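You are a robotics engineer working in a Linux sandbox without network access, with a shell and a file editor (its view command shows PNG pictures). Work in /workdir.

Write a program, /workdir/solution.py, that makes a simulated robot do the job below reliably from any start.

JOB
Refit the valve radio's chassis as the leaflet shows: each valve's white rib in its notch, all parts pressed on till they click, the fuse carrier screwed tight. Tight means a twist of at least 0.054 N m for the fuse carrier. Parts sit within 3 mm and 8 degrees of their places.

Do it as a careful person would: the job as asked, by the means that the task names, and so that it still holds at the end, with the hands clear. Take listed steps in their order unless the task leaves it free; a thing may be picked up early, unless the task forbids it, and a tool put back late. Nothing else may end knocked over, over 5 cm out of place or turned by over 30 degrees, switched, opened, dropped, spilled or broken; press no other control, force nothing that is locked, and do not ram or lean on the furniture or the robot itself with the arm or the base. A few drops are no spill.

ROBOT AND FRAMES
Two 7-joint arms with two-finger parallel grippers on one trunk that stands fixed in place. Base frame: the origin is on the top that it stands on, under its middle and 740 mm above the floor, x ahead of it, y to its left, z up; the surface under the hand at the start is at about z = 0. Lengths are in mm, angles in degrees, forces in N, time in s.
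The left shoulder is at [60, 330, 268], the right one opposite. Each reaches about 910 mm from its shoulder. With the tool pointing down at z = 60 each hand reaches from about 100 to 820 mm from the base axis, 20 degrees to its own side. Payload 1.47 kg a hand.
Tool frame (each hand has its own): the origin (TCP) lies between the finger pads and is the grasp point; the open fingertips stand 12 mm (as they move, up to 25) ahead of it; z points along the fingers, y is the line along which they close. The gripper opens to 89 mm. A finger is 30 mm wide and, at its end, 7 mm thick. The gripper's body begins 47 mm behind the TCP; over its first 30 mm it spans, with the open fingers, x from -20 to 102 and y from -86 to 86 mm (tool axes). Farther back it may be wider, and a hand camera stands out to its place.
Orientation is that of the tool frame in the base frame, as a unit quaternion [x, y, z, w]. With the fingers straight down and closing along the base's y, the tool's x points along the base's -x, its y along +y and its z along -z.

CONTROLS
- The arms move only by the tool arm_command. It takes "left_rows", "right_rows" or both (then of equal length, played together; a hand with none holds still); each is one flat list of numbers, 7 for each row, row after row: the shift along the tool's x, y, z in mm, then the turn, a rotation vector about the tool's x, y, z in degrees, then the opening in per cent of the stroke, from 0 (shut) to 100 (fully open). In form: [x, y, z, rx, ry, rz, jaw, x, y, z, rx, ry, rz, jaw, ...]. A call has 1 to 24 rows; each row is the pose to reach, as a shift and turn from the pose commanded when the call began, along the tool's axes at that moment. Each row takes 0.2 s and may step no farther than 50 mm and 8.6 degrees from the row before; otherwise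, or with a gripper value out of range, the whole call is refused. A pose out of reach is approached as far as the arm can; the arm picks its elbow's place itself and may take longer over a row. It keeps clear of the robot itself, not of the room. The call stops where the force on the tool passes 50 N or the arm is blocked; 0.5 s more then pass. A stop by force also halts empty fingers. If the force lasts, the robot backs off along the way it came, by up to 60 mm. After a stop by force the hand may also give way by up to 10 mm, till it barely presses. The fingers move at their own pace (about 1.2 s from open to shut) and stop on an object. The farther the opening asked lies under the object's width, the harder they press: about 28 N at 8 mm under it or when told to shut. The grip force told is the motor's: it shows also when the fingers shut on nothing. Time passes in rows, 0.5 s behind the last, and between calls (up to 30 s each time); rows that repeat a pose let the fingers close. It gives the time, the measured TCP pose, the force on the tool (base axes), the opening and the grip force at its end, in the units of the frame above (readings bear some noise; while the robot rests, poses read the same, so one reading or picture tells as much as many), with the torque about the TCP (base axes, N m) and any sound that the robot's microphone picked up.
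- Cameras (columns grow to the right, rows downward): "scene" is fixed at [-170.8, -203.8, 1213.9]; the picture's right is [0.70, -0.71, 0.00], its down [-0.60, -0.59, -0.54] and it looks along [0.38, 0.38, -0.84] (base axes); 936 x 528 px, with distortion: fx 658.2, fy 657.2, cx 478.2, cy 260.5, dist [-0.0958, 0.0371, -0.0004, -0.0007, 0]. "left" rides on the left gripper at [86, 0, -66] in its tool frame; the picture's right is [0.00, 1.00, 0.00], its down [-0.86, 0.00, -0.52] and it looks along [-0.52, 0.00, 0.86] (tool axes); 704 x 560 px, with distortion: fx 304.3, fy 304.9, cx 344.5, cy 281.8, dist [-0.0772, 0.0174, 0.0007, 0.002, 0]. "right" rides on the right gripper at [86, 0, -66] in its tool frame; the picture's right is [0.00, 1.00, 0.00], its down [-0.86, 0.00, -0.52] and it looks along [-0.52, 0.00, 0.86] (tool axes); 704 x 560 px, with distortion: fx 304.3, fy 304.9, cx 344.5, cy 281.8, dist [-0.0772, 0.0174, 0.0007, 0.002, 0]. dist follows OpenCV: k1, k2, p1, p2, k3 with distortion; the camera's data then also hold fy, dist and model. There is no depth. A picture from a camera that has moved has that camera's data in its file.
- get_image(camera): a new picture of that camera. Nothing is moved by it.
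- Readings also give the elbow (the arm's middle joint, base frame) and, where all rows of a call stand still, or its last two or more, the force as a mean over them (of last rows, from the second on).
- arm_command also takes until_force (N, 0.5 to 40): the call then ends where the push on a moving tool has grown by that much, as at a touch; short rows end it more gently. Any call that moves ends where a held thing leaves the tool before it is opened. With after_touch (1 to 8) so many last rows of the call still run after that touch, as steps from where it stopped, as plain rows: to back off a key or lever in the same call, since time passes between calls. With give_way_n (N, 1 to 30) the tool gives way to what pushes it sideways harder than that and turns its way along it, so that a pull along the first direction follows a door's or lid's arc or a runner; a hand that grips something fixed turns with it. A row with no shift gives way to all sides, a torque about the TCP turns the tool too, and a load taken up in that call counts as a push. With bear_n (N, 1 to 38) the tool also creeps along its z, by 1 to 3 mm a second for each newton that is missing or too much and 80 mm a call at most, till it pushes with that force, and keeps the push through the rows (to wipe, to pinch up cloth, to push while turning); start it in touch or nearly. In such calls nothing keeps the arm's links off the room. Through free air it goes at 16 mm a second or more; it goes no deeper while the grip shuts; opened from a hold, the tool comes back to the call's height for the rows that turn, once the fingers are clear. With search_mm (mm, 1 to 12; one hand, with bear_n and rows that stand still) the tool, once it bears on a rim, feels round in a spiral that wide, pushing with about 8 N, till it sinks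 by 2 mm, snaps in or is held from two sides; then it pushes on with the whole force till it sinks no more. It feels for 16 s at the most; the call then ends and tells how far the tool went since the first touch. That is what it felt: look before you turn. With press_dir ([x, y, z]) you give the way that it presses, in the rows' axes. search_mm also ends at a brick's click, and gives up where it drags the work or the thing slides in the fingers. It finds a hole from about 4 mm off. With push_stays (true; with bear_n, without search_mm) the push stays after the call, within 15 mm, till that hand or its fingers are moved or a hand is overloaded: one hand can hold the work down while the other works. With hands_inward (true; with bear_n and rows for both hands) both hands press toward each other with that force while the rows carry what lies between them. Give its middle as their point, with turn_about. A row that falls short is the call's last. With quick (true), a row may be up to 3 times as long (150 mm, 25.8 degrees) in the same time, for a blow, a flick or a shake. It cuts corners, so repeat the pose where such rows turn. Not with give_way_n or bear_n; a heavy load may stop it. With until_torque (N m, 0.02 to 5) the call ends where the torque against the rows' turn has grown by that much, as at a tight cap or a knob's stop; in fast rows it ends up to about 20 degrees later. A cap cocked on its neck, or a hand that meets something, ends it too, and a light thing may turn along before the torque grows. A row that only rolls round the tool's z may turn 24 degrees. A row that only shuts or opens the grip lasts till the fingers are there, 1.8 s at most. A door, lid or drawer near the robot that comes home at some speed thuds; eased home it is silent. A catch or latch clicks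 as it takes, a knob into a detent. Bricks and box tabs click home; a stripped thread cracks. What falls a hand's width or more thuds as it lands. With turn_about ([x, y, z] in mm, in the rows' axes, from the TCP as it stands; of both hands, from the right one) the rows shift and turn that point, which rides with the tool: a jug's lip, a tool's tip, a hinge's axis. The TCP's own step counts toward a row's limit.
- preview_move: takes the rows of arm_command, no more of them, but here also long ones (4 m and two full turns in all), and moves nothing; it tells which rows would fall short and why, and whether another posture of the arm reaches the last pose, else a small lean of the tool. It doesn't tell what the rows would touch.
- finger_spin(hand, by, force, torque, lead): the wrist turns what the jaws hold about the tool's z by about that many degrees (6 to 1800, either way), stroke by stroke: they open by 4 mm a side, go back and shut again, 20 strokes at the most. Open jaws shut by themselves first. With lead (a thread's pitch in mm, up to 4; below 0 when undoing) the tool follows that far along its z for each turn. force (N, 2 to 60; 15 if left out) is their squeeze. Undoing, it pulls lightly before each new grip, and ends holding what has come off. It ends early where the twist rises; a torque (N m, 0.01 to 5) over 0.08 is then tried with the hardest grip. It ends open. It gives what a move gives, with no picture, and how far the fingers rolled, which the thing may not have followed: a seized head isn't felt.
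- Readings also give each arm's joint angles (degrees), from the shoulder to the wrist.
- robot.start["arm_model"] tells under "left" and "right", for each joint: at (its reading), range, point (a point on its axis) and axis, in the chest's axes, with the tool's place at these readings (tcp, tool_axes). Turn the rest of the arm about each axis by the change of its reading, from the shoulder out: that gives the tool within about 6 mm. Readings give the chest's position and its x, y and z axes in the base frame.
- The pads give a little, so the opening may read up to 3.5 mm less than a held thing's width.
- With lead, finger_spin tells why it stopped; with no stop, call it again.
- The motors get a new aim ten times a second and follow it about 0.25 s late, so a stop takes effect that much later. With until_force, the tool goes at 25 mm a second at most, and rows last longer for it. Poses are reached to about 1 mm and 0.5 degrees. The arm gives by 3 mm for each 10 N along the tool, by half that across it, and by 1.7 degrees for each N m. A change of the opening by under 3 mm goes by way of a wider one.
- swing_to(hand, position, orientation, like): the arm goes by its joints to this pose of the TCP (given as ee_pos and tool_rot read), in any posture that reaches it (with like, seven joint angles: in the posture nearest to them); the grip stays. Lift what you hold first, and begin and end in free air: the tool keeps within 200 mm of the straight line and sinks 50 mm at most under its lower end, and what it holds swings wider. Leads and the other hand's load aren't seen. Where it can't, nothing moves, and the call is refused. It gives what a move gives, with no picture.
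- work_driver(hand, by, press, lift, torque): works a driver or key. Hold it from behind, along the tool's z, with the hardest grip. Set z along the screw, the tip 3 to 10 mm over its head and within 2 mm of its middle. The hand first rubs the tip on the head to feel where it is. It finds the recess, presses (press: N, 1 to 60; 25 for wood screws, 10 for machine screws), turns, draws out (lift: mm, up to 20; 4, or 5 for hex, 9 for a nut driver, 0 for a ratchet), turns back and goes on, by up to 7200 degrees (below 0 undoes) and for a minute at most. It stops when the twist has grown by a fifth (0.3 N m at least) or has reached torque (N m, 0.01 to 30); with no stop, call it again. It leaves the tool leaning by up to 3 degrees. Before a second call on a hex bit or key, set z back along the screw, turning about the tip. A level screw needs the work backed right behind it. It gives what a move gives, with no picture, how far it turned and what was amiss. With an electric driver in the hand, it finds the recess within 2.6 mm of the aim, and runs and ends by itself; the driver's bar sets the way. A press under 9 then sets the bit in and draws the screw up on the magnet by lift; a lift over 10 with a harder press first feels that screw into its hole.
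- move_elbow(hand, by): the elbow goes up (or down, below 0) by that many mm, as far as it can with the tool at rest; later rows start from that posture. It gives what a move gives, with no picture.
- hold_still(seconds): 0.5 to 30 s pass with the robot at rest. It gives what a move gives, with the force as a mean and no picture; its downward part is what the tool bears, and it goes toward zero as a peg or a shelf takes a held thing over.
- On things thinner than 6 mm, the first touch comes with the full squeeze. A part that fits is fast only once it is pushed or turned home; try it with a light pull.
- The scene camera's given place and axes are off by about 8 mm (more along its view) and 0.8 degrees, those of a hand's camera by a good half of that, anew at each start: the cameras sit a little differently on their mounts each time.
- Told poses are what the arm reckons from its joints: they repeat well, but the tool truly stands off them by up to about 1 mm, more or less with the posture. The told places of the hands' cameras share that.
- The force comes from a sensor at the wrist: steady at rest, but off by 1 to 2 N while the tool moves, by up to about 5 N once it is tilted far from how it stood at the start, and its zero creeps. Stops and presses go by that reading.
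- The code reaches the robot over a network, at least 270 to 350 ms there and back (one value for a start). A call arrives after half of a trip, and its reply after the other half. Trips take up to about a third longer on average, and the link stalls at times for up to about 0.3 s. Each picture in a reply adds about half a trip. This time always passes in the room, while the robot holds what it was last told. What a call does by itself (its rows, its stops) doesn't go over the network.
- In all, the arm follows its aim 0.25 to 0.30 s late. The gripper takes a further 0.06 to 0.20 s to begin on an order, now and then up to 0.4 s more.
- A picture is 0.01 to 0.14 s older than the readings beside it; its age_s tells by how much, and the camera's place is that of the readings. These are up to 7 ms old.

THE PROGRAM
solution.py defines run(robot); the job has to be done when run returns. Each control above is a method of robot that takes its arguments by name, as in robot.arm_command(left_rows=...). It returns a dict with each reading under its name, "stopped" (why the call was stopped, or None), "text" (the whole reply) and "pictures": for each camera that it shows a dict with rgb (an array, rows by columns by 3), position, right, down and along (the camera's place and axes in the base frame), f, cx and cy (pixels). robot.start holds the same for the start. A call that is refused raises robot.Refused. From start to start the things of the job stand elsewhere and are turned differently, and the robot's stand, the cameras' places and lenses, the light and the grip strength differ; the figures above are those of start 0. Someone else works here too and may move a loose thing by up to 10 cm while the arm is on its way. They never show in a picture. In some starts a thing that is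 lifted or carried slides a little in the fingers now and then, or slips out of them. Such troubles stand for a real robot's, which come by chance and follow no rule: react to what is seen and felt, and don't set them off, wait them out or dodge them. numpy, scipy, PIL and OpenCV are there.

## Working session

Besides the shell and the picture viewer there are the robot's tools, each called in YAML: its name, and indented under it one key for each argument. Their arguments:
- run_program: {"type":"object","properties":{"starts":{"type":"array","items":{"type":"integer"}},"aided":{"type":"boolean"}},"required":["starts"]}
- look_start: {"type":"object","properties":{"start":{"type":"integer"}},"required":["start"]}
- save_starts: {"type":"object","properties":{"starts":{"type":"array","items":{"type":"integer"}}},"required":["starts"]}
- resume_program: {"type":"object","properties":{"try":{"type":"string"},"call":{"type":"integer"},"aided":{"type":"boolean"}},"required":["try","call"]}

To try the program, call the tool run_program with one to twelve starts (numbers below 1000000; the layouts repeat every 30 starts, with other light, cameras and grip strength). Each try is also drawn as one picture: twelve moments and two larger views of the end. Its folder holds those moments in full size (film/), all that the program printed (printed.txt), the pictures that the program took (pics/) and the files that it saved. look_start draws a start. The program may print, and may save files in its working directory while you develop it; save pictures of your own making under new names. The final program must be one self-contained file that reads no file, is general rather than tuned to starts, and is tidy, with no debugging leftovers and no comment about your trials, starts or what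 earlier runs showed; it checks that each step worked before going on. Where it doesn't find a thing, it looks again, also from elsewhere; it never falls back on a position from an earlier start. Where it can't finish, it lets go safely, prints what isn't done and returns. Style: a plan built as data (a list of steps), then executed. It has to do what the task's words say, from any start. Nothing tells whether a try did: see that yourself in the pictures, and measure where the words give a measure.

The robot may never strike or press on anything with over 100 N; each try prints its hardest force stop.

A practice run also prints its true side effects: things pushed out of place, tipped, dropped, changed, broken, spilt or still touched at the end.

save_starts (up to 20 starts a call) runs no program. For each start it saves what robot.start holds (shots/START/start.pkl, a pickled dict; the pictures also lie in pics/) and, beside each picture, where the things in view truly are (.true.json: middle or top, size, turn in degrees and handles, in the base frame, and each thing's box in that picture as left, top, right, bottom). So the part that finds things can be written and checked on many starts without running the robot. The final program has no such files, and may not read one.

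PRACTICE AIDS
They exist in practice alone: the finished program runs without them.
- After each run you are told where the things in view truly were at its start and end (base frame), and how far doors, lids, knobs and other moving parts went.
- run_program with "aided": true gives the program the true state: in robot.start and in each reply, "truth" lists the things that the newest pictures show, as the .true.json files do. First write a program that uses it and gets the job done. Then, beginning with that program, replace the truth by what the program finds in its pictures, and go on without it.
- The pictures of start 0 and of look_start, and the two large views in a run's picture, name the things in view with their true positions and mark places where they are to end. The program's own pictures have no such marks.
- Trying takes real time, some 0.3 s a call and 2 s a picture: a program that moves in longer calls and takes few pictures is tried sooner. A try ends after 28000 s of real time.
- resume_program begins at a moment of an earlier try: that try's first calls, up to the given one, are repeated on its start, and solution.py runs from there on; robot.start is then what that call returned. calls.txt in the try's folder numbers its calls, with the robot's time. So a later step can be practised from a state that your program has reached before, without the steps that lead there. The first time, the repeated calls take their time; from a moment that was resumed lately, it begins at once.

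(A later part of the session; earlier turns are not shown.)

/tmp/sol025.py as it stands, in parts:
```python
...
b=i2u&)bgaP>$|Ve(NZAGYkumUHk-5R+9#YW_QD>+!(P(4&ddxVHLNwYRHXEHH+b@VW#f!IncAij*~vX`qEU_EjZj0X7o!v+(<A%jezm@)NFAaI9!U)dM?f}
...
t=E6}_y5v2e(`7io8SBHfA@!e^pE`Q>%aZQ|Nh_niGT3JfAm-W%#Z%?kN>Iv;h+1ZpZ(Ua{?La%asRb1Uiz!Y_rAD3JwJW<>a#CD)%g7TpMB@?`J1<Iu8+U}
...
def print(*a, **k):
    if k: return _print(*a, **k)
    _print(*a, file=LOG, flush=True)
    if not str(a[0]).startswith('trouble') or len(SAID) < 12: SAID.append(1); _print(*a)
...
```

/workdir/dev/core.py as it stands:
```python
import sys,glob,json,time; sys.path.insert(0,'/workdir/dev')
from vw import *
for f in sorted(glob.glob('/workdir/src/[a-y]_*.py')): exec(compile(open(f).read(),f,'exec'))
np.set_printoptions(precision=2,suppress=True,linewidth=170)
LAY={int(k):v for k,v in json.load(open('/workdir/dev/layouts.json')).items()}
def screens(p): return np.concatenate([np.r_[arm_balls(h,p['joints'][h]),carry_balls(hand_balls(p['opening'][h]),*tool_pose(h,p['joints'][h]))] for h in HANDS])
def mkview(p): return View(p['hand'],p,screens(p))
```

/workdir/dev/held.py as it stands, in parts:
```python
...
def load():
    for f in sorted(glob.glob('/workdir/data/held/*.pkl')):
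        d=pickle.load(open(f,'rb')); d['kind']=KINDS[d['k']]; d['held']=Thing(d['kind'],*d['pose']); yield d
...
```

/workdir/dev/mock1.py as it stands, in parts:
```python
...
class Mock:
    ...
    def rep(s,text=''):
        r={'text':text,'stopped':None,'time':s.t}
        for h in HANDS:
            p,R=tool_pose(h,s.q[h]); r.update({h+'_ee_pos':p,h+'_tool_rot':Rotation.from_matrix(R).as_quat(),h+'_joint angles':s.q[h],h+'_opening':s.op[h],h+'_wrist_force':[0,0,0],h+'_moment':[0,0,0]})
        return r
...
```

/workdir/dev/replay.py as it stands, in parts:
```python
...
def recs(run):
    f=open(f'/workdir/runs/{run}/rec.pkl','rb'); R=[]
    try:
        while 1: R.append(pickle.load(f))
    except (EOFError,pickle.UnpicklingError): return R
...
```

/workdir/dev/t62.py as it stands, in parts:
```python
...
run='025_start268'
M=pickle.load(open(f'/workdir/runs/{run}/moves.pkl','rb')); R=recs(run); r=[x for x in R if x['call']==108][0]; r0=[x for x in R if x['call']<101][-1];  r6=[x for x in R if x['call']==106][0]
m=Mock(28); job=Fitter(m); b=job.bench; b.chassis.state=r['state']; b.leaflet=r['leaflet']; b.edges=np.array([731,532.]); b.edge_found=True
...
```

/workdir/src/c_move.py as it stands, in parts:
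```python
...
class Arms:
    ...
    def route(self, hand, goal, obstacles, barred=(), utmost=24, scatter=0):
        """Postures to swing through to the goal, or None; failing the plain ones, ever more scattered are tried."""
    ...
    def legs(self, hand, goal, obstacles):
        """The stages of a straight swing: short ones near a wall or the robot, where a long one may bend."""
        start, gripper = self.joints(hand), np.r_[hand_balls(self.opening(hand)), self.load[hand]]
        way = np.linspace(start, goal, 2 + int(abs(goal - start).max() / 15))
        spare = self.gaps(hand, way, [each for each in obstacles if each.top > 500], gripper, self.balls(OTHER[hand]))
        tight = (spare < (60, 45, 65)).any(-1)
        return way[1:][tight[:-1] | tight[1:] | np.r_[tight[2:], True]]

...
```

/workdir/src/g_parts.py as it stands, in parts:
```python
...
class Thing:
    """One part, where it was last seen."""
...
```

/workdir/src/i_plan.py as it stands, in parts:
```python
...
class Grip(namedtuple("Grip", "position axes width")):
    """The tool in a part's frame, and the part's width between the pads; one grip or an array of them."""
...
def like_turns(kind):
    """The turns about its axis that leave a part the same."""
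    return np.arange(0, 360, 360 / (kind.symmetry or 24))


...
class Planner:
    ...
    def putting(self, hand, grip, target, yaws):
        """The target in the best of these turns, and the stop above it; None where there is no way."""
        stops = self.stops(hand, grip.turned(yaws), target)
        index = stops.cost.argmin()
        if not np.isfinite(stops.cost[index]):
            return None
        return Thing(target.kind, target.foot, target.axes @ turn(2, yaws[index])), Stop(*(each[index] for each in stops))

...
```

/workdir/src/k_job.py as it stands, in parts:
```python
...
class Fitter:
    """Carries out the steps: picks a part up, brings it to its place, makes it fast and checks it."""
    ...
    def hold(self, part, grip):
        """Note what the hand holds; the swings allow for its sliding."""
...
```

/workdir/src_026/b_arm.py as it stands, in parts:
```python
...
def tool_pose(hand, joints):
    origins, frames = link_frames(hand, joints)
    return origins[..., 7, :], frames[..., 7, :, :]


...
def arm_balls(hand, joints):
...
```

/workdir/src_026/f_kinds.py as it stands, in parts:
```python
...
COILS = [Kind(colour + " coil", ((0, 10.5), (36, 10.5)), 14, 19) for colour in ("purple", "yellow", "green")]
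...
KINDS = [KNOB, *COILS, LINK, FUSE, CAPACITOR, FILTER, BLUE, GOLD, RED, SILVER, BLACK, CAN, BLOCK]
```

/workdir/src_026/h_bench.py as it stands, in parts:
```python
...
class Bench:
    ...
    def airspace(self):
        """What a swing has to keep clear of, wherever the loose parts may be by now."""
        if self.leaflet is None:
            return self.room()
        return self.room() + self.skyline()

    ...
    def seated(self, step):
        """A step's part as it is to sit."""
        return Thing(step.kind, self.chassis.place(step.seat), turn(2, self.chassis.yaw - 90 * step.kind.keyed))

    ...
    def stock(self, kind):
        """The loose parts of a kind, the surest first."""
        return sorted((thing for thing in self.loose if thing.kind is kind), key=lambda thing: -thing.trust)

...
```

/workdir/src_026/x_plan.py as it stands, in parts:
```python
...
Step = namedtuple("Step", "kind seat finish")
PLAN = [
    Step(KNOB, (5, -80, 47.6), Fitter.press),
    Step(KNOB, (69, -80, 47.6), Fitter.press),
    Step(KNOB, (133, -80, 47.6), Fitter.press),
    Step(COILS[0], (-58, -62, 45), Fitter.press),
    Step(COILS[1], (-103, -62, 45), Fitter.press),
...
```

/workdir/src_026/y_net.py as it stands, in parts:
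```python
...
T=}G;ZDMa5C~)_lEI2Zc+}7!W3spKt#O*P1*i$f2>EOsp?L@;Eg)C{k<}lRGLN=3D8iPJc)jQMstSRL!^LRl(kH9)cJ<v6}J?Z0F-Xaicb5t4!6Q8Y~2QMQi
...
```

```bash
cd /workdir; grep -h -o "hardest press of base, trunk or arm so far: [0-9]* N" runs/027_*/log.txt | sort | uniq -c; grep -n "leant\|REFUSED\|SURVEY" runs/027_start298/log.txt | sed 's/F \[.* o / o /; s/stopped (left hand).*measu//; s/hardest press of base, trunk or arm so far/HP/; s/the arm was blocked (upper arm on someth/BLK/' | cut -c1-230 | head -40
```

```text
      1 hardest press of base, trunk or arm so far: 71 N
    405 hardest press of base, trunk or arm so far: 72 N
63:SURVEY 143.3 chassis [346.5 -52.4  -0.1 270.5] leaflet [515.0 -18.0   0.0] edges [731.0 534.0] True stock 311112221111131 cpu 21
77:   REFUSED swing_to it found no way there; nothing moved
79:   REFUSED swing_to it found no way there; nothing moved
81:   REFUSED swing_to it found no way there; nothing moved
83:   REFUSED swing_to it found no way there; nothing moved
200:   188 swing l 415.1  [-163.4  340.1  273.5]  o 21.1 23.6 BLK the left upper arm leant on something, up to 76 N HP: 71 N stops so far: 1 
203:   189 swing l 418.3  [-132.5  343.5  307.2]  o 21.1 23.5 BLK the left upper arm leant on something, up to 73 N HP: 72 N stops so far: 2 
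208:   192 swing l 425.2  [-89.3 267.1 272.4]  o 21.1 23.9 the arm was blocked; the commanded pose  the left upper arm leant on something, up to 44 N HP: 72 N stops so far: 3 red one
211:   193 swing l 428.8  [-96.0 317.7 242.1]  o 21.1 24.3 BLK the left upper arm leant on something, up to 24 N HP: 72 N stops so far: 4 
214:   194 swing l 430.2  [-95.8 316.5 242.8]  o 21.1 24.0 BLK the left upper arm leant on something, up to 32 N HP: 72 N stops so far: 5 
217:   195 swing l 432.0  [-94.9 318.6 252.7]  o 21.1 24.1 BLK the left upper arm leant on something, up to 37 N HP: 72 N stops so far: 6 
220:   196 swing l 433.7  [-94.3 345.7 253.1]  o 21.1 23.3  the left upper arm leant on something, up to 14 N HP: 72 N stops so far: 6
657:   592 swing l 1294.7  [ 97.0 162.3 217.7]  o 43.7 0.0 BLK the left upper arm leant on something, up to 46 N HP: 72 N stops so far: 7 
```

```bash
cd /workdir; sed -n '165,232p;650,662p' runs/027_start298/log.txt | sed 's/F \[.* o / o /; s/stopped (left hand).*measu//; s/hardest press of base, trunk or arm so far/HP/; s/the arm was blocked (upper arm on someth/BLK/; s/the left upper arm leant on something//' | cut -c1-190; grep -v "^ " runs/027_start298/printed.txt | head -3; ls runs/027_start298
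```

```text
   155 swing r 333.2  [ 270.1 -178.9  255.0]  o 27.7 23.9 
   156 swing r 334.6  [ 270.1 -179.0  165.4]  o 27.7 24.1 
   157 look r chassis 53/79 [ 0.8 -0.3 -0.2] held true-est(tool) no truth cpu 0.6
   158 arm_c r 339.5 {'until_force': 4} [ 270.4 -179.1   98.0]  o 27.7 24.0 
   159 arm_c r 341.1 {'until_force': 4} [ 270.3 -179.0   93.3]  o 27.7 23.5 TOUCH; the commanded pose now lies on th
   160 arm_c r 345.6 {'bear_n': 8, 'search_mm': 3} [ 269.8 -179.4   84.3]  o 27.7 23.9 it sank and bears again, or is held from the right went: [-0.8, -0.6, -8.7]
   161 arm_c r 351.9 {'bear_n': 10, 'search_mm': 3} [ 269.2 -179.8   82.8]  o 27.7 23.7 it sank and bears again, or is held from the right went: [-0.7, -0.7, -1.5]
   162 arm_c r 357.6 {'bear_n': 12, 'search_mm': 3} [ 269.3 -180.8   82.1]  o 27.7 23.7 it sank and bears again, or is held from the right went: [0.0, -1.0, -0.4] heard: snap
   163 arm_c r 359.1  [ 269.3 -180.8   82.0]  o 37.4 0.0 
   164 arm_c r 361.0  [ 269.4 -180.1  165.6]  o 37.4 0.1 
   165 look r chassis 51/79 [ 0.3 -0.3  0.1] target true-est no truth doubt 0.0 trust 0.0 UNSEEN cpu 0.7
== pick purple coil left [ 60.7 197.2   0.0] pitch 30 cost 27 standing
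   166 swing r 366.4  [ 154.7 -685.4  391.8]  o 37.4 0.0 
   167 swing l 373.1  [461.6 345.1 371.2]  o 88.9 0.0 
   168 swing l 376.2  [ 327.0 -147.3  224.1]  o 88.9 0.0 
   169 swing l 379.2  [ 99.5  50.1 247.9]  o 88.9 0.1 
   170 swing l 380.5  [ 64.3 113.4 227.5]  o 88.9 0.1 
   171 swing l 381.9  [ 39.1 179.5 204.5]  o 88.9 0.1 
   172 swing l 383.3  [ 40.5 183.8 196.7]  o 88.9 0.0 
   173 swing l 384.6  [ 43.8 187.6 190.0]  o 88.9 0.0 
   174 swing l 386.1  [ 48.5 190.1 182.1]  o 88.9 0.0 
   175 swing l 387.5  [ 56.3 192.3 174.6]  o 88.9 0.1 
   176 arm_c l 389.8  [ 56.3 192.2 174.7]  o 30.8 0.1 
   177 look l chassis 65/91 [0.2 0.6 0.5] target true-est no truth doubt 0.9 trust 4.0 cpu 0.3
   178 arm_c l 393.2  [ 54.8 193.1  71.8]  o 30.8 0.1 
   179 look l chassis 0/12  target true-est [2.6 1.5 0.0]  tilt 0 doubt 0.7 trust 4.0 cpu 0.4
   180 arm_c l 396.7 {'until_force': 4} [ 54.4 191.9  42.0]  o 30.8 0.1 
   181 arm_c l 398.5  [ 54.4 192.0  42.1]  o 21.1 24.1 
   182 arm_c l 400.8  [ 54.8 192.5 175.0]  o 21.1 23.9 
== fit purple coil [284.1   4.9  44.9] tcp z 86.9
   183 swing l 407.1  [-31.1 166.8 209.3]  o 21.1 23.7 
   184 swing l 408.5  [-119.3  185.2  263.7]  o 21.1 24.0 
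   185 swing l 409.8  [-186.2  247.9  333.2]  o 21.1 24.1 
   186 swing l 411.3  [-174.6  277.8  305.2]  o 21.1 24.0 
   187 swing l 412.6  [-167.3  311.9  283.8]  o 21.1 24.0 
   188 swing l 415.1  [-163.4  340.1  273.5]  o 21.1 23.6 BLK , up to 76 N HP: 71 N stops so far: 1 
trouble: the left arm's swing was stopped: red one
== set down
   189 swing l 418.3  [-132.5  343.5  307.2]  o 21.1 23.5 BLK , up to 73 N HP: 72 N stops so far: 2 
trouble: the left arm's swing was stopped: red one
== set down
   190 swing l 421.6  [-114.8  314.0  294.4]  o 21.1 23.9  HP: 72 N stops so far: 2
   191 swing l 422.9  [-101.9  288.7  280.0]  o 21.1 23.2  HP: 72 N stops so far: 2
   192 swing l 425.2  [-89.3 267.1 272.4]  o 21.1 23.9 the arm was blocked; the commanded pose  , up to 44 N HP: 72 N stops so far: 3 red one
trouble: the left arm's swing was stopped: red one
== set down
   193 swing l 428.8  [-96.0 317.7 242.1]  o 21.1 24.3 BLK , up to 24 N HP: 72 N stops so far: 4 
trouble: the left arm's swing was stopped: red one
== set down
   194 swing l 430.2  [-95.8 316.5 242.8]  o 21.1 24.0 BLK , up to 32 N HP: 72 N stops so far: 5 
trouble: the left arm's swing was stopped: red one
== set down
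   195 swing l 432.0  [-94.9 318.6 252.7]  o 21.1 24.1 BLK , up to 37 N HP: 72 N stops so far: 6 
trouble: the left arm's swing was stopped: red one
== set down
   196 swing l 433.7  [-94.3 345.7 253.1]  o 21.1 23.3  , up to 14 N HP: 72 N stops so far: 6
   197 swing l 435.0  [-90.0 372.0 252.8]  o 21.1 24.5  HP: 72 N stops so far: 6
   198 swing l 436.4  [-78.5 300.1 249.3]  o 21.1 23.8  HP: 72 N stops so far: 6
   199 swing l 437.7  [-37.3 228.3 231.4]  o 21.1 24.2  HP: 72 N stops so far: 6
   200 swing l 439.2  [ 38.9 178.7 204.9]  o 21.1 24.4  HP: 72 N stops so far: 6
   201 swing l 440.7  [ 85.4 144.6 220.1]  o 21.1 23.8  HP: 72 N stops so far: 6
   202 swing l 441.9  [139.8 123.4 235.0]  o 21.1 24.1  HP: 72 N stops so far: 6
   203 swing l 443.4  [196.8 114.8 248.4]  o 21.1 23.9  HP: 72 N stops so far: 6
   204 swing l 444.8  [256.3 118.1 258.9]  o 21.1 23.7  HP: 72 N stops so far: 6
   205 swing l 447.4  [514.1 324.5 223.7]  o 21.1 24.1  HP: 72 N stops so far: 6
   206 swing l 449.0  [573.6 384.3 173.6]  o 21.1 23.9  HP: 72 N stops so far: 6
   207 look l chassis 0/0  held true-est(tool) no truth cpu 0.3
   208 arm_c l 455.6 {'until_force': 4} [573.3 383.4  54.8]  o 21.1 24.4  HP: 72 N stops so far: 6
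   585 swing l 1284.4  [111.9  75.7 403.2]  o 43.7 0.1  HP: 72 N stops so far: 6
   586 swing l 1285.8  [100.8 126.1 413.9]  o 43.7 0.0  HP: 72 N stops so far: 6
   587 swing l 1287.1  [109.9 166.1 418.5]  o 43.7 0.1  HP: 72 N stops so far: 6
   588 swing l 1288.5  [ 94.4 150.0 355.8]  o 43.7 0.1  HP: 72 N stops so far: 6
   589 swing l 1289.9  [ 73.7 147.1 288.4]  o 43.7 0.1  HP: 72 N stops so far: 6
   590 swing l 1291.2  [ 50.2 158.9 218.5]  o 43.7 0.0  HP: 72 N stops so far: 6
   591 swing l 1292.5  [ 80.4 159.5 218.2]  o 43.7 0.1  HP: 72 N stops so far: 6
   592 swing l 1294.7  [ 97.0 162.3 217.7]  o 43.7 0.0 BLK , up to 46 N HP: 72 N stops so far: 7 
trouble: the left arm's swing was stopped: red one
== pick black valve left [116.0 168.5   0.0] pitch 30 cost 14 standing
   593 swing l 1297.3  [ 74.1 159.1 217.5]  o 43.7 0.0  HP: 72 N stops so far: 7
   594 swing l 1298.7  [ 50.5 159.0 218.5]  o 43.7 0.0  HP: 72 N stops so far: 7
   595 swing l 1300.1  [ 65.5 147.2 288.0]  o 43.7 0.0  HP: 72 N stops so far: 7
LAID square filter can wrong [(array([ 390.6, -389.7,   15.5]), np.float64(-100.0))]
LAID screening can forgotten [(array([ 329.9, -389.3,   19.5]), np.float64(72.0))]
trouble: the left arm's swing was stopped: stopped (left hand): the arm was blocked (upper arm on something outside); the commanded pose is now the measured one
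calls.txt
film
film.png
log.txt
moves.pkl
pics
printed.txt
rec.pkl
solution.py
```

```bash
cd /workdir/dev; cat > t77.py <<'EOF'
from replay import *
from mock1 import Mock
run='027_start298'
M=pickle.load(open(f'/workdir/runs/{run}/moves.pkl','rb')); R=recs(run); r=[x for x in R if x['call']==179][0]
m=Mock(28); job=Fitter(m); b=job.bench; b.chassis.state=r['state']; b.leaflet=r['leaflet']; b.edges=np.array([731,534.]); b.edge_found=True
b.loose=[Thing(KINDS[k],f,A) for k,f,A,*_ in r['loose']]; b.fitted=[Step(KINDS[k],s,None) for k,s in r['fitted']]
A=job.arms
m.q['right']=r['joints']['right']; m.op['right']=37.4
m.q['left']=[x for x in M if x[0]==182][0][5]; m.op['left']=21.1; job.arms.reply=m.rep(); print(m.q['left'])
th=min(b.stock(COILS[0]),key=lambda t:t.foot[0]); p,Rm=[x for x in M if x[0]==180][0][4]
grip=Grip((p-th.foot)@th.axes,th.axes.T@Rm,21); job.hand='left'; b.loose.remove(th); job.hold(th,grip)
way=job.planner.putting('left',grip,b.seated(PLAN[3]),like_turns(th.kind)); goal=way[1].joints; print('goal',goal)
W=A.route('left',goal,b.airspace()); print(W)
if W is not None:
  for w in W:
    for q in A.legs('left',w,b.airspace()):
        B=arm_balls('left',q); y=B[:,1]+B[:,3]; print(q,tool_pose('left',q)[0].round(),y.max().round(),y.argmax())
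    m.q['left']=w; A.reply=m.rep()
EOF
export OMP_NUM_THREADS=1; python3 t77.py; ls /workdir/runs/027_start298/film
```

```text
[129.  -44.4 -15.1 160.7 -17.7  92.9 -10.1]
goal [ 60.64  14.3   -0.57 107.95  -7.19  87.09 -12.  ]
None
00_0s.png
01_54s.png
02_91s.png
03_148s.png
04_239s.png
05_341s.png
06_524s.png
07_710s.png
08_874s.png
09_1077s.png
10_1265s.png
11_1509s.png
```

View /workdir/runs/027_start298/film.png

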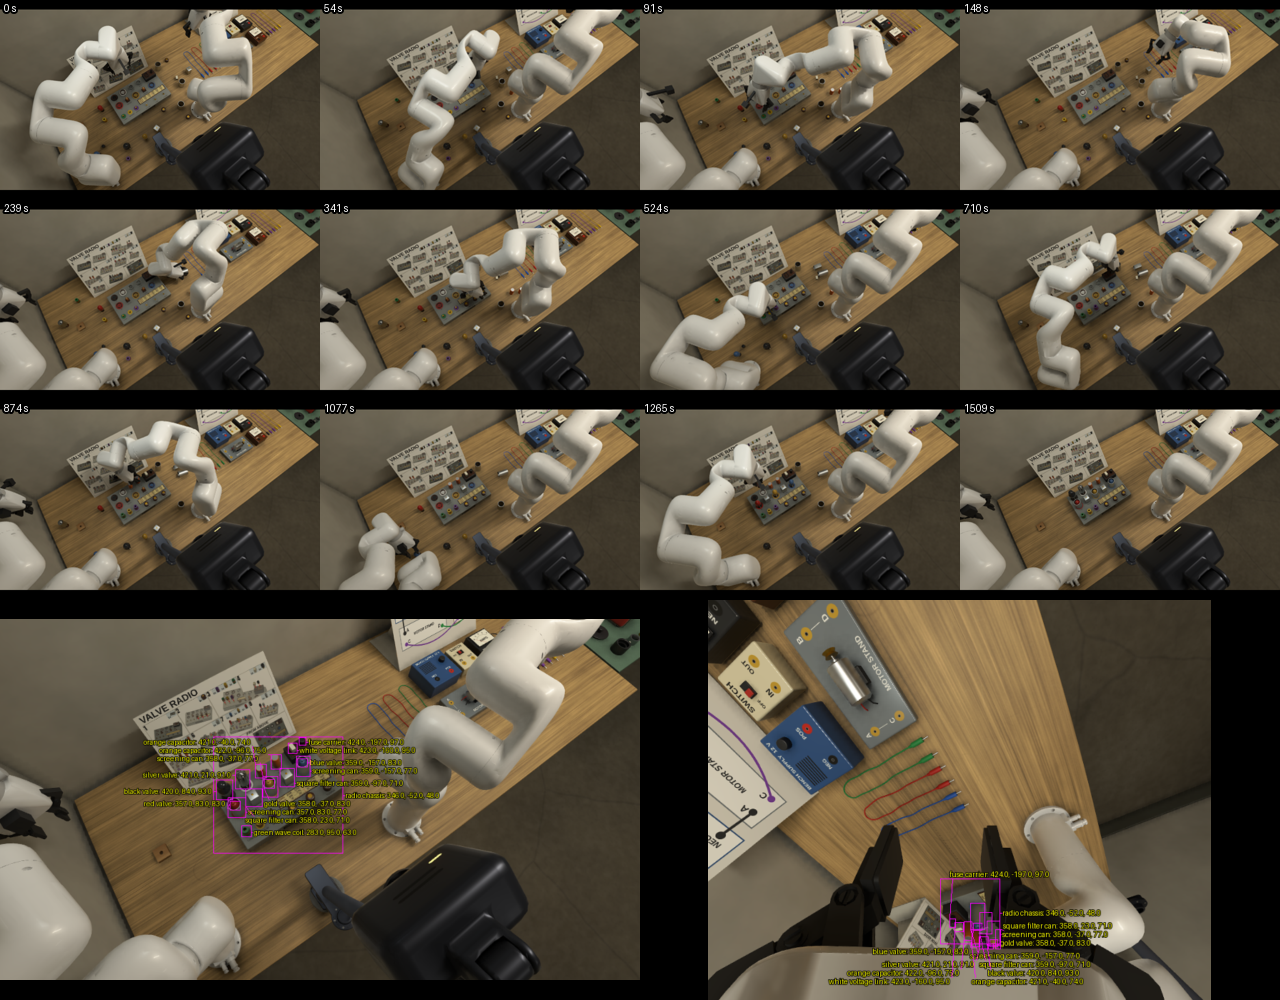

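```bash
cd /workdir; ls src dev | head -150; wc -l src/*.py; cat src/a_head.py src/b_arm.py
```

```text
dev:
ba.py
ba8.pkl
build.sh
cache
cal.pkl
core.py
drift.py
e1.py
e2.py
e3.py
e4.py
ed.py
ev.py
exp.sh
exp_head.py
fitc.py
fits.py
harness.py
held.py
kin.py
lab0.py
lab1.py
lab2.py
lab3.py
lab4.py
lab5.py
lab6.py
labels.py
lay.py
layouts.json
leaf.json
leaf.pkl
leaf.py
leaf2.py
lg.sh
lib0.py
mock0.py
mock1.py
net.py
orth.py
ov.py
packnet.py
parts.json
rec.py
replay.py
restore.py
room.json
s1.py
t1.py
t10.py
t11.py
t12.py
t13.py
t14.py
t15.py
t16.py
t17.py
t18.py
t2.py
t20.py
t21.py
t22.py
t23.py
t24.py
t25.py
t26.py
t27.py
t28.py
t29.py
t3.py
t30.py
t31.py
t32.py
t33.py
t34.py
t35.py
t36.py
t37.py
t38.py
t39.pkl
t39.py
t4.py
t40.py
t41.py
t42.py
t43.py
t5.py
t50.py
t51.py
t52.py
t53.py
t54.py
t55.py
t56.py
t57.py
t58.py
t59.py
t6.py
t60.py
t61.py
t62.py
t63.py
t64.py
t65.py
t66.py
t67.py
t68.py
t69.py
t7.py
t70.py
t71.py
t72.py
t73.py
t74.py
t75.py
t76.py
t77.py
t8.py
t9.py
tracks.pkl
tracks2.pkl
vw.py
w1.pkl
w2.pkl
w3.pkl
w4.pkl
w5.pkl
x_black.py
x_data.py
x_lay.py
x_topple.py

src:
a_head.py
b_arm.py
c_move.py
d_view.py
e_room.py
f_kinds.py
g_parts.py
h_bench.py
i_plan.py
j_scout.py
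k_job.py
x_plan.py
y_net.py
    19 src/a_head.py
   197 src/b_arm.py
   236 src/c_move.py
   272 src/d_view.py
    45 src/e_room.py
    60 src/f_kinds.py
   364 src/g_parts.py
   188 src/h_bench.py
   244 src/i_plan.py
   136 src/j_scout.py
   300 src/k_job.py
    63 src/x_plan.py
   482 src/y_net.py
  2606 total
"""Refit the valve radio's chassis as the leaflet shows.

The job is the list PLAN. The hand cameras find the chassis and the loose parts; each part is then
picked up, brought over its place, pressed home and checked. Lengths are mm, angles degrees.
"""
import base64
import heapq
import itertools
import math
import re
import zlib
from collections import Counter, deque, namedtuple
from dataclasses import dataclass, field, replace

import cv2
import numpy as np
from scipy.optimize import least_squares
from scipy.spatial.transform import Rotation

# ---------------------------------------------------------------- geometry

UP = np.array([0.0, 0.0, 1.0])


def turn(axis, degrees):
    """Rotation matrices about a coordinate axis (0, 1 or 2)."""
    angle = np.radians(np.asarray(degrees, float))
    i, j = (axis + 1) % 3, (axis + 2) % 3
    matrix = np.zeros(angle.shape + (3, 3))
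    matrix[..., axis, axis] = 1
    matrix[..., i, i] = matrix[..., j, j] = np.cos(angle)
    matrix[..., j, i] = np.sin(angle)
    matrix[..., i, j] = -np.sin(angle)
    return matrix


def spin(vector):
    """The rotation matrix of a rotation vector in degrees."""
    return cv2.Rodrigues(np.radians(np.asarray(vector, float)))[0]


def spin_of(matrix):
    return Rotation.from_matrix(matrix).as_rotvec(degrees=True)


def length(vector):
    return np.linalg.norm(vector, axis=-1)


def unit(vector):
    return vector / np.maximum(length(vector), 1e-9)[..., None]


def wrap(degrees, period=360):
    return (degrees + period / 2) % period - period / 2


def bearing(vector):
    return np.degrees(np.arctan2(vector[..., 1], vector[..., 0]))


def tool_axes(yaw, pitch):
    """The tool pointing down, its camera toward yaw + 180, leaning about the closing axis."""
    return turn(2, yaw) @ turn(1, pitch + 180)


# ---------------------------------------------------------------- the arms' shape

HANDS = ("left", "right")
OTHER = {"left": "right", "right": "left"}
SHOULDER = {"left": np.array([60.0, 330, 268]), "right": np.array([60.0, -330, 268])}
JOINT_SIGN = {"left": np.array([-1.0, 1, -1, -1, -1, 1, -1]), "right": np.array([1.0, 1, 1, -1, 1, 1, 1])}
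JOINT_ZERO = np.array([0, 0, 0, 180.0, 0, 0, 0])
JOINT_LOW = np.array([-175.0, -116, -175, -3, -175, 0, -175])      # the wrist is never folded over
JOINT_HIGH = np.array([175.0, 118, 175, 181, 175, 178, 175])
LINKS = (((0, 0, 0), 0), ((0, 0, 0), -90), ((0, -293, 0), 90), ((52.5, 0, 0), 90),
         ((77.5, -342.5, 0), 90), ((0, 0, 0), 90), ((76, 97, 0), -90))
FLANGE = 150.0
FULL_OPENING = 88.8

# Balls that cover the right arm: link, x, y, z in the link's frame, radius.
ARM_BALLS = np.array([
    (0, 0, 0, -240, 52), (0, 0, 0, -195, 48), (0, 0, 0, -150, 48), (0, 0, 0, -105, 48),
    (0, 0, 0, -55, 48), (0, 0, 0, 0, 52), (0, 0, 45, 0, 52), (0, 0, 88, 0, 50),
    (1, 0, -55, 88, 48), (1, 0, -115, 80, 48), (1, 0, -130, 10, 50), (1, 0, -175, 0, 48),
    (2, 0, 0, -65, 48), (2, 15, 0, -20, 48), (2, 52, 0, 0, 50), (2, 52, -50, 0, 50),
    (3, 0, 0, 80, 48), (3, 40, -50, 78, 42), (3, 75, -90, 60, 46), (3, 77, -88, 0, 46),
    (3, 77, -140, 0, 44), (3, 77, -190, 0, 44),
    (4, 0, 25, -110, 34), (4, 0, 60, -60, 32), (4, 0, 55, 0, 42), (4, 0, 0, 0, 44),
    (5, 35, 0, -10, 44), (5, 76, -25, 0, 44), (5, 76, 20, 0, 44), (5, 76, 60, 0, 42)], float)
ARM_LINK = ARM_BALLS[:, 0].astype(int)
# Balls that cover the gripper's body and its camera: x, y, z in the tool frame, radius.
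BODY_BALLS = np.array(
    [(x, y, -65, 18) for x in (-4, 16) for y in (-35, -12, 12, 35)]
    + [(0, y, z, 38) for y in (-14, 14) for z in (-100, -140)]
    + [(-46, y, z, 17) for y in (-9, 9) for z in (-92, -114)]
    + [(x, y, z, 15) for x, z in ((84, -82), (95, -76), (104, -96)) for y in (-10, 10)]
    + [(60, 0, -110, 14)], float)


def fingertip(opening):
    """How far the fingertips stand ahead of the TCP."""
    return -30.0 + math.sqrt(55.0 ** 2 - (opening / 2 - 9) ** 2)


def hand_balls(opening):
    """Balls that cover the whole gripper at this opening."""
    half, tip = opening / 2, fingertip(opening)
    finger = [(x, half + y, tip - z, 3.5) for x in (-11.5, -4, 4, 11.5)
              for y, z in ((3.5, 3.5), (8.5, 12))]
    finger += [(x, half + 8, tip - z, 4) for x in (-11, 11) for z in (23, 34)]
    finger += [(x, half + 9, tip - 46, 8) for x in (-7, 7)]
    finger += [(0, half + 26, tip - 60, 9), (0, 45 + 0.37 * opening, tip - 70 - 0.1 * opening, 9)]
    finger = np.array(finger + [(4, 13 + 0.3 * opening, -48, 11)])
    return np.r_[BODY_BALLS, finger, finger * (1, -1, 1, 1)]


def link_frames(hand, joints):
    """Origins and axes of the seven links and of the tool, for any array of postures."""
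    angles = np.asarray(joints, float) * JOINT_SIGN[hand] + JOINT_ZERO
    origin, axes, origins, frames = SHOULDER[hand], np.eye(3), [], []
    for i, (offset, twist) in enumerate(LINKS):
        origin = origin + axes @ np.array(offset, float)
        axes = axes @ turn(0, twist) @ turn(2, angles[..., i])
        origins.append(np.broadcast_to(origin, angles.shape[:-1] + (3,)))
        frames.append(axes)
    return np.stack(origins + [origin + FLANGE * axes[..., 2]], -2), np.stack(frames + [axes], -3)


def tool_pose(hand, joints):
    origins, frames = link_frames(hand, joints)
    return origins[..., 7, :], frames[..., 7, :, :]


def carry_balls(balls, position, axes):
    """Balls given in a frame, put into the base frame."""
    centres = position[..., None, :] + balls[:, :3] @ np.swapaxes(axes, -1, -2)
    return np.concatenate([centres, np.broadcast_to(balls[:, 3:], centres.shape[:-1] + (1,))], -1)


def arm_balls(hand, joints):
    origins, frames = link_frames(hand, joints)
    offsets = ARM_BALLS[:, 1:4].copy()
    if hand == "left":
        offsets[np.arange(len(offsets)), 1 + ARM_LINK % 2] *= -1
    centres = origins[..., ARM_LINK, :] + (frames[..., ARM_LINK, :, :] @ offsets[..., None])[..., 0]
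    return np.concatenate([centres, np.broadcast_to(ARM_BALLS[:, 4:], centres.shape[:-1] + (1,))], -1)


def ball_gap(some, others):
    """The least distance between two sets of balls."""
    a, b = some[..., :3], others[..., :3]
    squares = (a * a).sum(-1)[..., None] + (b * b).sum(-1)[..., None, :] - 2 * a @ np.swapaxes(b, -1, -2)
    return (np.sqrt(np.maximum(squares, 0)) - some[..., None, 3] - others[..., None, :, 3]).min((-1, -2))


def own_gap(arm, hand):
    """The least distance between the parts of one arm that can meet."""
    return np.min([ball_gap(hand, arm[..., :23, :]), ball_gap(arm[..., 22:, :], arm[..., :14, :]),
                   ball_gap(arm[..., 19:22, :], arm[..., :10, :])], 0)


def postures(hand, position, axes):
    """All postures that reach the given poses, over a grid of last joint angles (NaN: none)."""
    last = np.arange(-171.0, 172, 3)
    position, axes = position[..., None, :], axes[..., None, :, :]
    wrist_axes = axes @ turn(2, -last) @ turn(0, 90)
    reach = position - FLANGE * axes[..., 2] - wrist_axes @ np.array([76.0, 97, 0]) - SHOULDER[hand]
    upper, fore, found = math.hypot(293, 52.5), math.hypot(342.5, 77.5), []
    with np.errstate(invalid="ignore", divide="ignore"):
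        bend = np.arccos((length(reach) ** 2 - upper ** 2 - fore ** 2) / (2 * upper * fore))
        q4 = np.degrees(math.atan2(293, 52.5) + math.atan2(342.5, 77.5) - bend)
        elbow_axes = turn(0, 90) @ turn(2, q4)
        line3 = unit(np.array([52.5, 0, 293]) + elbow_axes @ np.array([77.5, -342.5, 0]))
        cos5 = -(elbow_axes[..., 1] * line3).sum(-1)
        side3 = -elbow_axes[..., 1] - cos5[..., None] * line3
        line = unit(reach)
        cos6 = (wrist_axes[..., 2] * line).sum(-1)
        side6 = unit(wrist_axes[..., 2] - cos6[..., None] * line)
        swivel = (-cos5 / length(side3) * cos6 / np.sqrt(1 - cos6 ** 2))[..., None]
        frame3 = np.stack([line3, unit(side3), np.cross(line3, unit(side3))], -2)
        for branch in (1, -1):
            side = swivel * side6 + branch * np.sqrt(1 - swivel ** 2) * np.cross(line, side6)
            top = np.stack([line, side, np.cross(line, side)], -1) @ frame3
            rest = np.swapaxes(top @ elbow_axes @ turn(0, 90), -1, -2) @ wrist_axes
            q5, q6 = np.arctan2(rest[..., 0, 2], -rest[..., 1, 2]), np.arctan2(rest[..., 2, 0], rest[..., 2, 1])
            for flip in (1, -1):
                angles = (np.arctan2(flip * top[..., 1, 2], flip * top[..., 0, 2]),
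                          flip * np.arccos(top[..., 2, 2].clip(-1, 1)),
                          np.arctan2(flip * top[..., 2, 1], -flip * top[..., 2, 0]),
                          np.radians(q4), q5, q6, np.radians(last) + 0 * q5)
                found.append((np.degrees(np.stack(angles, -1)) - JOINT_ZERO) * JOINT_SIGN[hand])
        found = np.concatenate(found, -2)
        found[~((found > JOINT_LOW + 3) & (found < JOINT_HIGH - 3)).all(-1)] = np.nan
    return found


def glide(hand, joints, shift, steps=4):
    """The postures along a straight move of the tool, by least joint motion (NaN: out of reach)."""
    joints = np.array(joints, float)
    start, axes = tool_pose(hand, joints)
    way = []
    for k in range(1, steps + 1):
        for _ in range(3):
            origins, frames = link_frames(hand, joints)
            hinges = frames[..., :7, :, 2] * JOINT_SIGN[hand][:, None]
            rates = np.concatenate([np.cross(hinges, origins[..., 7:, :] - origins[..., :7, :]), 200 * hinges], -1)
            error = np.concatenate([start + shift * k / steps - origins[..., 7, :],
                                    100 * np.cross(frames[..., 7, :, :], axes, axis=-2).sum(-1)], -1)
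            effort = np.linalg.solve(np.swapaxes(rates, -1, -2) @ rates + 20 * np.eye(6), error[..., None])
            joints = joints + np.degrees(rates @ effort)[..., 0].clip(-20, 20)
        good = (length(error) < 2) & ((joints > JOINT_LOW + 2) & (joints < JOINT_HIGH - 2)).all(-1)
        way.append(np.where(good[..., None], joints, np.nan))
    return np.stack(way, -2)
```

```bash
cd /workdir; cat src/c_move.py
```

```text
# ---------------------------------------------------------------- moving clear of the room

class Trouble(Exception):
    """A step did not go as planned."""


FELL_SHORT = "the arm fell short"
Prism = namedtuple("Prism", "x y half_x half_y yaw top rounding bottom lean")


def prism(centre, half, yaw, top, rounding=0.0, bottom=-1000.0, lean=0.0):
    """An obstacle whose footprint is a rectangle widened by a radius; it may lean along its own x."""
    return Prism(centre[0], centre[1], half[0], half[1], yaw, top, rounding, bottom, lean)


def prism_gaps(balls, prisms):
    """The distance of each ball from the nearest of the prisms."""
    x, y, half_x, half_y, yaw, top, rounding, bottom, lean = np.asarray(prisms, np.float32).T
    balls = balls.astype(np.float32)
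    cos, sin = np.cos(np.radians(yaw)), np.sin(np.radians(yaw))
    dx, dy, z = balls[..., 0:1] - x, balls[..., 1:2] - y, balls[..., 2:3]
    a, b = (abs(dx * cos + dy * sin - lean * z) - half_x) / np.hypot(1, lean), abs(dy * cos - dx * sin) - half_y
    side, above = beyond(a, b) - rounding, np.maximum(z - top, bottom - z)
    return beyond(side, above).min(-1) - balls[..., 3]


def beyond(a, b):
    """The distance from a corner, given those from its two faces."""
    return np.sqrt(np.maximum(a, 0) ** 2 + np.maximum(b, 0) ** 2) + np.minimum(np.maximum(a, b), 0)


def tool_gap(balls, prisms):
    """The room that a gripper has to spare among prisms on the table; its body wants more than its fingers."""
    gaps = np.minimum(prism_gaps(balls, prisms), balls[..., 2] - balls[..., 3])
    gaps[..., :len(BODY_BALLS)] -= 4
    return gaps.min(-1)


def posture_cost(joints):
    """How awkward a posture is: twisted, or near a joint's end."""
    room = np.minimum(joints - JOINT_LOW, JOINT_HIGH - joints)
    return 0.25 * abs(joints[..., 2]) + 0.25 * abs(joints[..., 4]) + np.maximum(15 - room, 0).sum(-1)


def off_shoulder(hand, position):
    """How far a point lies from the upright through a shoulder, where the arm's swings are erratic."""
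    return length((position - SHOULDER[hand])[..., :2])


def swing_time(start, goal):
    return 1.5 + abs(goal - start).max(-1) / 55


class Arms:
    """Both arms: their last readings, straight moves, and swings that keep clear of the room."""

    def __init__(self, robot):
        self.robot = robot
        self.reply = robot.start
        self.aim = {hand: self.pose(hand) for hand in HANDS}
        self.jaw = {hand: FULL_OPENING for hand in HANDS}
        self.load = {hand: np.zeros((0, 4)) for hand in HANDS}
        self.trail = {hand: [self.joints(hand)] for hand in HANDS}
        self.missed = {hand: deque(maxlen=8) for hand in HANDS}
        self.blocked = {hand: [] for hand in HANDS}
        self.sounds = []

    def pose(self, hand):
        return (np.array(self.reply[hand + "_ee_pos"], float),
                Rotation.from_quat(self.reply[hand + "_tool_rot"]).as_matrix())

    def joints(self, hand):
        return np.array(self.reply[hand + "_joint angles"], float)

    def opening(self, hand):
        return self.reply[hand + "_opening"]

    def balls(self, hand, joints=None, laden=True):
        """Balls that cover an arm with its gripper and load, as it stands or in another posture."""
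        joints = self.joints(hand) if joints is None else joints
        gripper = np.r_[hand_balls(self.opening(hand)), self.load[hand][:None if laden else 0]]
        return np.concatenate([arm_balls(hand, joints), carry_balls(gripper, *tool_pose(hand, joints))], -2)

    def note(self, hand, reply):
        """Take in the reply to a move; each sound is kept with where the arm was before and after."""
        before, self.reply = self.balls(hand), reply
        for sound in re.findall(r"\w+", " ".join(re.findall(r"heard: (.*)", reply["text"]))):
            self.sounds.append((sound, np.r_[before, self.balls(hand)]))
        return reply["stopped"]

    def astray(self, hand, shift, angle):
        (position, axes), (aimed_at, aimed_along) = self.pose(hand), self.aim[hand]
        return length(position - aimed_at) > shift or length(spin_of(axes.T @ aimed_along)) > angle

    def move(self, hand, position=None, axes=None, jaw=None, step=45.0, dwell=0, **options):
        """Go straight to a pose; returns why the move was stopped, or None."""
        self.jaw[hand] = self.jaw[hand] if jaw is None else min(max(jaw, 0.0), FULL_OPENING)
        position = self.aim[hand][0] if position is None else np.asarray(position, float)
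        axes = self.aim[hand][1] if axes is None else axes
        while True:
            origin, frame = self.aim[hand]
            change = np.r_[(position - origin) @ frame, spin_of(frame.T @ axes)]
            count = max(1, math.ceil(max(length(change[:3]) / step, length(change[3:]) / 8) - 1e-6))
            done = min(count, 24 - dwell)
            rows = [float(value) for k in [*range(1, done + 1)] + [done] * dwell
                    for value in (*(change * k / count), 100 * (self.jaw[hand] / FULL_OPENING))]
            stopped = self.note(hand, self.robot.arm_command(**{hand + "_rows": rows}, **options))
            change *= done / count
            self.aim[hand] = (origin + frame @ change[:3], frame @ spin(change[3:]))
            if not stopped and "bear_n" not in options and ("out of reach" in self.reply["text"] or self.astray(hand, 8, 4)):
                stopped = FELL_SHORT
            if stopped or "bear_n" in options or self.astray(hand, 1.5, 0.7):
                self.aim[hand] = self.pose(hand)
            if stopped or done == count:
                return stopped

    @staticmethod
    def gaps(hand, joints, obstacles, gripper, others):
        """Room to spare in these postures: to the obstacles, within the arm, to the other arm."""
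        arm, tool = arm_balls(hand, joints), carry_balls(gripper, *tool_pose(hand, joints))
        outer = np.minimum(prism_gaps(arm[..., 6:, :], obstacles).min(-1) - 10, tool_gap(tool, obstacles))
        return np.stack([outer, own_gap(arm, tool), ball_gap(np.concatenate([arm[..., 6:, :], tool], -2), others)], -1)

    def waypoints(self, hand, ends, scatter):
        """The two ends of a swing, and postures that it may go by."""
        shifted = [glide(hand, ends, np.array(shift))[:, -1]
                   for shift in ((0, 0, 90), (0, 0, 200), (-60, -60, 50), (70, 0, 60))]
        nodes = shifted + [ends + (q1, 0, 0, 0, 0, 0, 0) for q1 in (-20, 20)]
        for share, (q2, q4) in itertools.product((0, 0.25, 0.5, 0.75, 1), ((-10, 115), (-25, 125), (5, 100))):
            q1, q7 = ((1 - share, share) @ ends)[[0, 6]]
            nodes.append([(q1, q2, 0, q4, 0, 180 - q4 - q2, q7)])
        nodes.append(((0.65, 0.35), (0.35, 0.65)) @ shifted[1])
        nodes.append([(*node[:6], q7) for node in shifted[1] for q7 in ends[:, 6]])
        nodes = np.concatenate([ends, self.trail[hand][-10:]] + nodes)
        if scatter:
            random = np.random.default_rng(scatter)
            nodes = np.r_[nodes, ends[np.arange(150) % 2] + random.normal(0, scatter, (150, 7))]
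        tools = tool_pose(hand, nodes)[0]
        sound = (((nodes > JOINT_LOW + 2) & (nodes < JOINT_HIGH - 2)).all(-1)
                 & (tools[:, 2] < 520) & (off_shoulder(hand, tools) > 150))
        return np.r_[ends, nodes[2:][sound[2:]]]

    def route(self, hand, goal, obstacles, barred=(), utmost=24, scatter=0):
        """Postures to swing through to the goal, or None; failing the plain ones, ever more scattered are tried."""
        others, gripper = self.balls(OTHER[hand]), np.r_[hand_balls(self.opening(hand)), self.load[hand]]
        nodes = self.waypoints(hand, np.array([self.joints(hand), goal]), scatter)
        wanted = np.array([20.0, 30, 45])
        spare = self.gaps(hand, nodes, obstacles, gripper, others)
        usable = [i for i in range(len(nodes)) if i < 2 or (spare[i] >= wanted - (scatter > 0) * 10).all()]

        def clear(i, j):
            if any(abs(nodes[i] - a).max() < 8 and abs(nodes[j] - b).max() < 8 for a, b in barred):
                return False
            share = np.linspace(0, 1, 4 + int(abs(nodes[j] - nodes[i]).max() / 4))[:, None]
            way = (1 - share) * nodes[i] + share * nodes[j]
            track = tool_pose(hand, way)[0]
            line = unit(track[-1] - track[0])
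            along = ((track - track[0]) @ line).clip(0, length(track[-1] - track[0]))
            if (length(track - track[0] - along[:, None] * line).max() > 175
                    or track[:, 2].min() < min(track[0, 2], track[-1, 2]) - 38
                    or off_shoulder(hand, track).min() < min(130, off_shoulder(hand, track[[0, -1]]).min() - 10)):
                return False
            need = np.minimum(wanted, np.minimum(spare[i] - 3 + 60 * share, spare[j] - 3 + 60 * (1 - share)))
            return (self.gaps(hand, way, obstacles, gripper, others) >= need).all()

        queue, reached = [(0.0, 0.0, (0,))], set()
        while queue:
            _, cost, path = heapq.heappop(queue)
            last = path[-1]
            if last in reached or (len(path) > 1 and not clear(path[-2], last)):
                continue
            if last == 1:
                return nodes[list(path[1:])]
            reached.add(last)
            for node in usable:
                if node not in reached:
                    total = cost + swing_time(nodes[last], nodes[node])
                    rest = 0 if node == 1 else swing_time(nodes[node], goal)
                    heapq.heappush(queue, (total + rest, total, path + (node,)))
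        return self.route(hand, goal, obstacles, barred, utmost, scatter + 12) if scatter < utmost else None

    def legs(self, hand, goal, obstacles):
        """The stages of a straight swing: short ones near a wall or the robot, where a long one may bend."""
        start, gripper = self.joints(hand), np.r_[hand_balls(self.opening(hand)), self.load[hand]]
        way = np.linspace(start, goal, 2 + int(abs(goal - start).max() / 15))
        spare = self.gaps(hand, way, [each for each in obstacles if each.top > 500], gripper, self.balls(OTHER[hand]))
        tight = (spare < (60, 45, 65)).any(-1)
        return way[1:][tight[:-1] | tight[1:] | np.r_[tight[2:], True]]

    def swing_straight(self, hand, goal, obstacles):
        start = self.joints(hand)
        for joints in self.legs(hand, goal, obstacles):
            position, axes = tool_pose(hand, joints)
            stopped = self.note(hand, self.robot.swing_to(
                hand=hand, position=position.tolist(), like=joints.tolist(),
                orientation=Rotation.from_matrix(axes).as_quat().tolist()))
            self.aim[hand] = self.pose(hand) if stopped else (position, axes)
            if stopped:
                self.blocked[hand] += [(start, goal), (self.joints(hand), goal)]
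                self.missed[hand].append(goal)
                raise Trouble(f"the {hand} arm's swing was stopped: {stopped}")
        self.trail[hand].append(goal)

    def swing(self, hand, goal, obstacles, scatter=24):
        """Bring an arm into a posture through free air; tells whether there was a way."""
        refused = []
        while len(refused) < 6 and sum(abs(end - goal).max() < 8 for _, end in refused) < 3:
            way = [] if abs(self.joints(hand) - goal).max() < 0.3 else self.route(
                hand, goal, obstacles, refused + self.blocked[hand], scatter)
            if way is None:
                break
            for joints in way:
                try:
                    self.swing_straight(hand, joints, obstacles)
                except self.robot.Refused:
                    refused.append((self.joints(hand), joints))
                    break
            else:
                return True
        self.missed[hand].append(goal)
        return False

    def settle(self, hand, positions, axes, obstacles, gripper, others, room=22, ranks=(0, 3, 7, 12, 20)):
        """For each pose the handiest clear posture and its cost (infinite: there is none)."""
        found = postures(hand, positions, axes)
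        costs = np.nan_to_num(posture_cost(found) + 2 * swing_time(self.joints(hand), found), nan=np.inf)
        for missed in self.missed[hand]:
            costs += 150 * (abs(found - missed).max(-1) < 20)
        order = np.argsort(costs, -1)[:, ranks]
        found, costs = np.take_along_axis(found, order[..., None], 1), np.take_along_axis(costs, order, 1)
        real = np.isfinite(costs)
        if real.any():
            spare = self.gaps(hand, found[real], obstacles, gripper, others)
            costs[real] += np.where((spare >= (room, 30, 45)).all(-1),
                                    np.maximum((22, 60, 80) - spare, 0) @ (1, 0.4, 0.2), np.inf)
        return found[np.arange(len(found)), costs.argmin(-1)], costs.min(-1)
```

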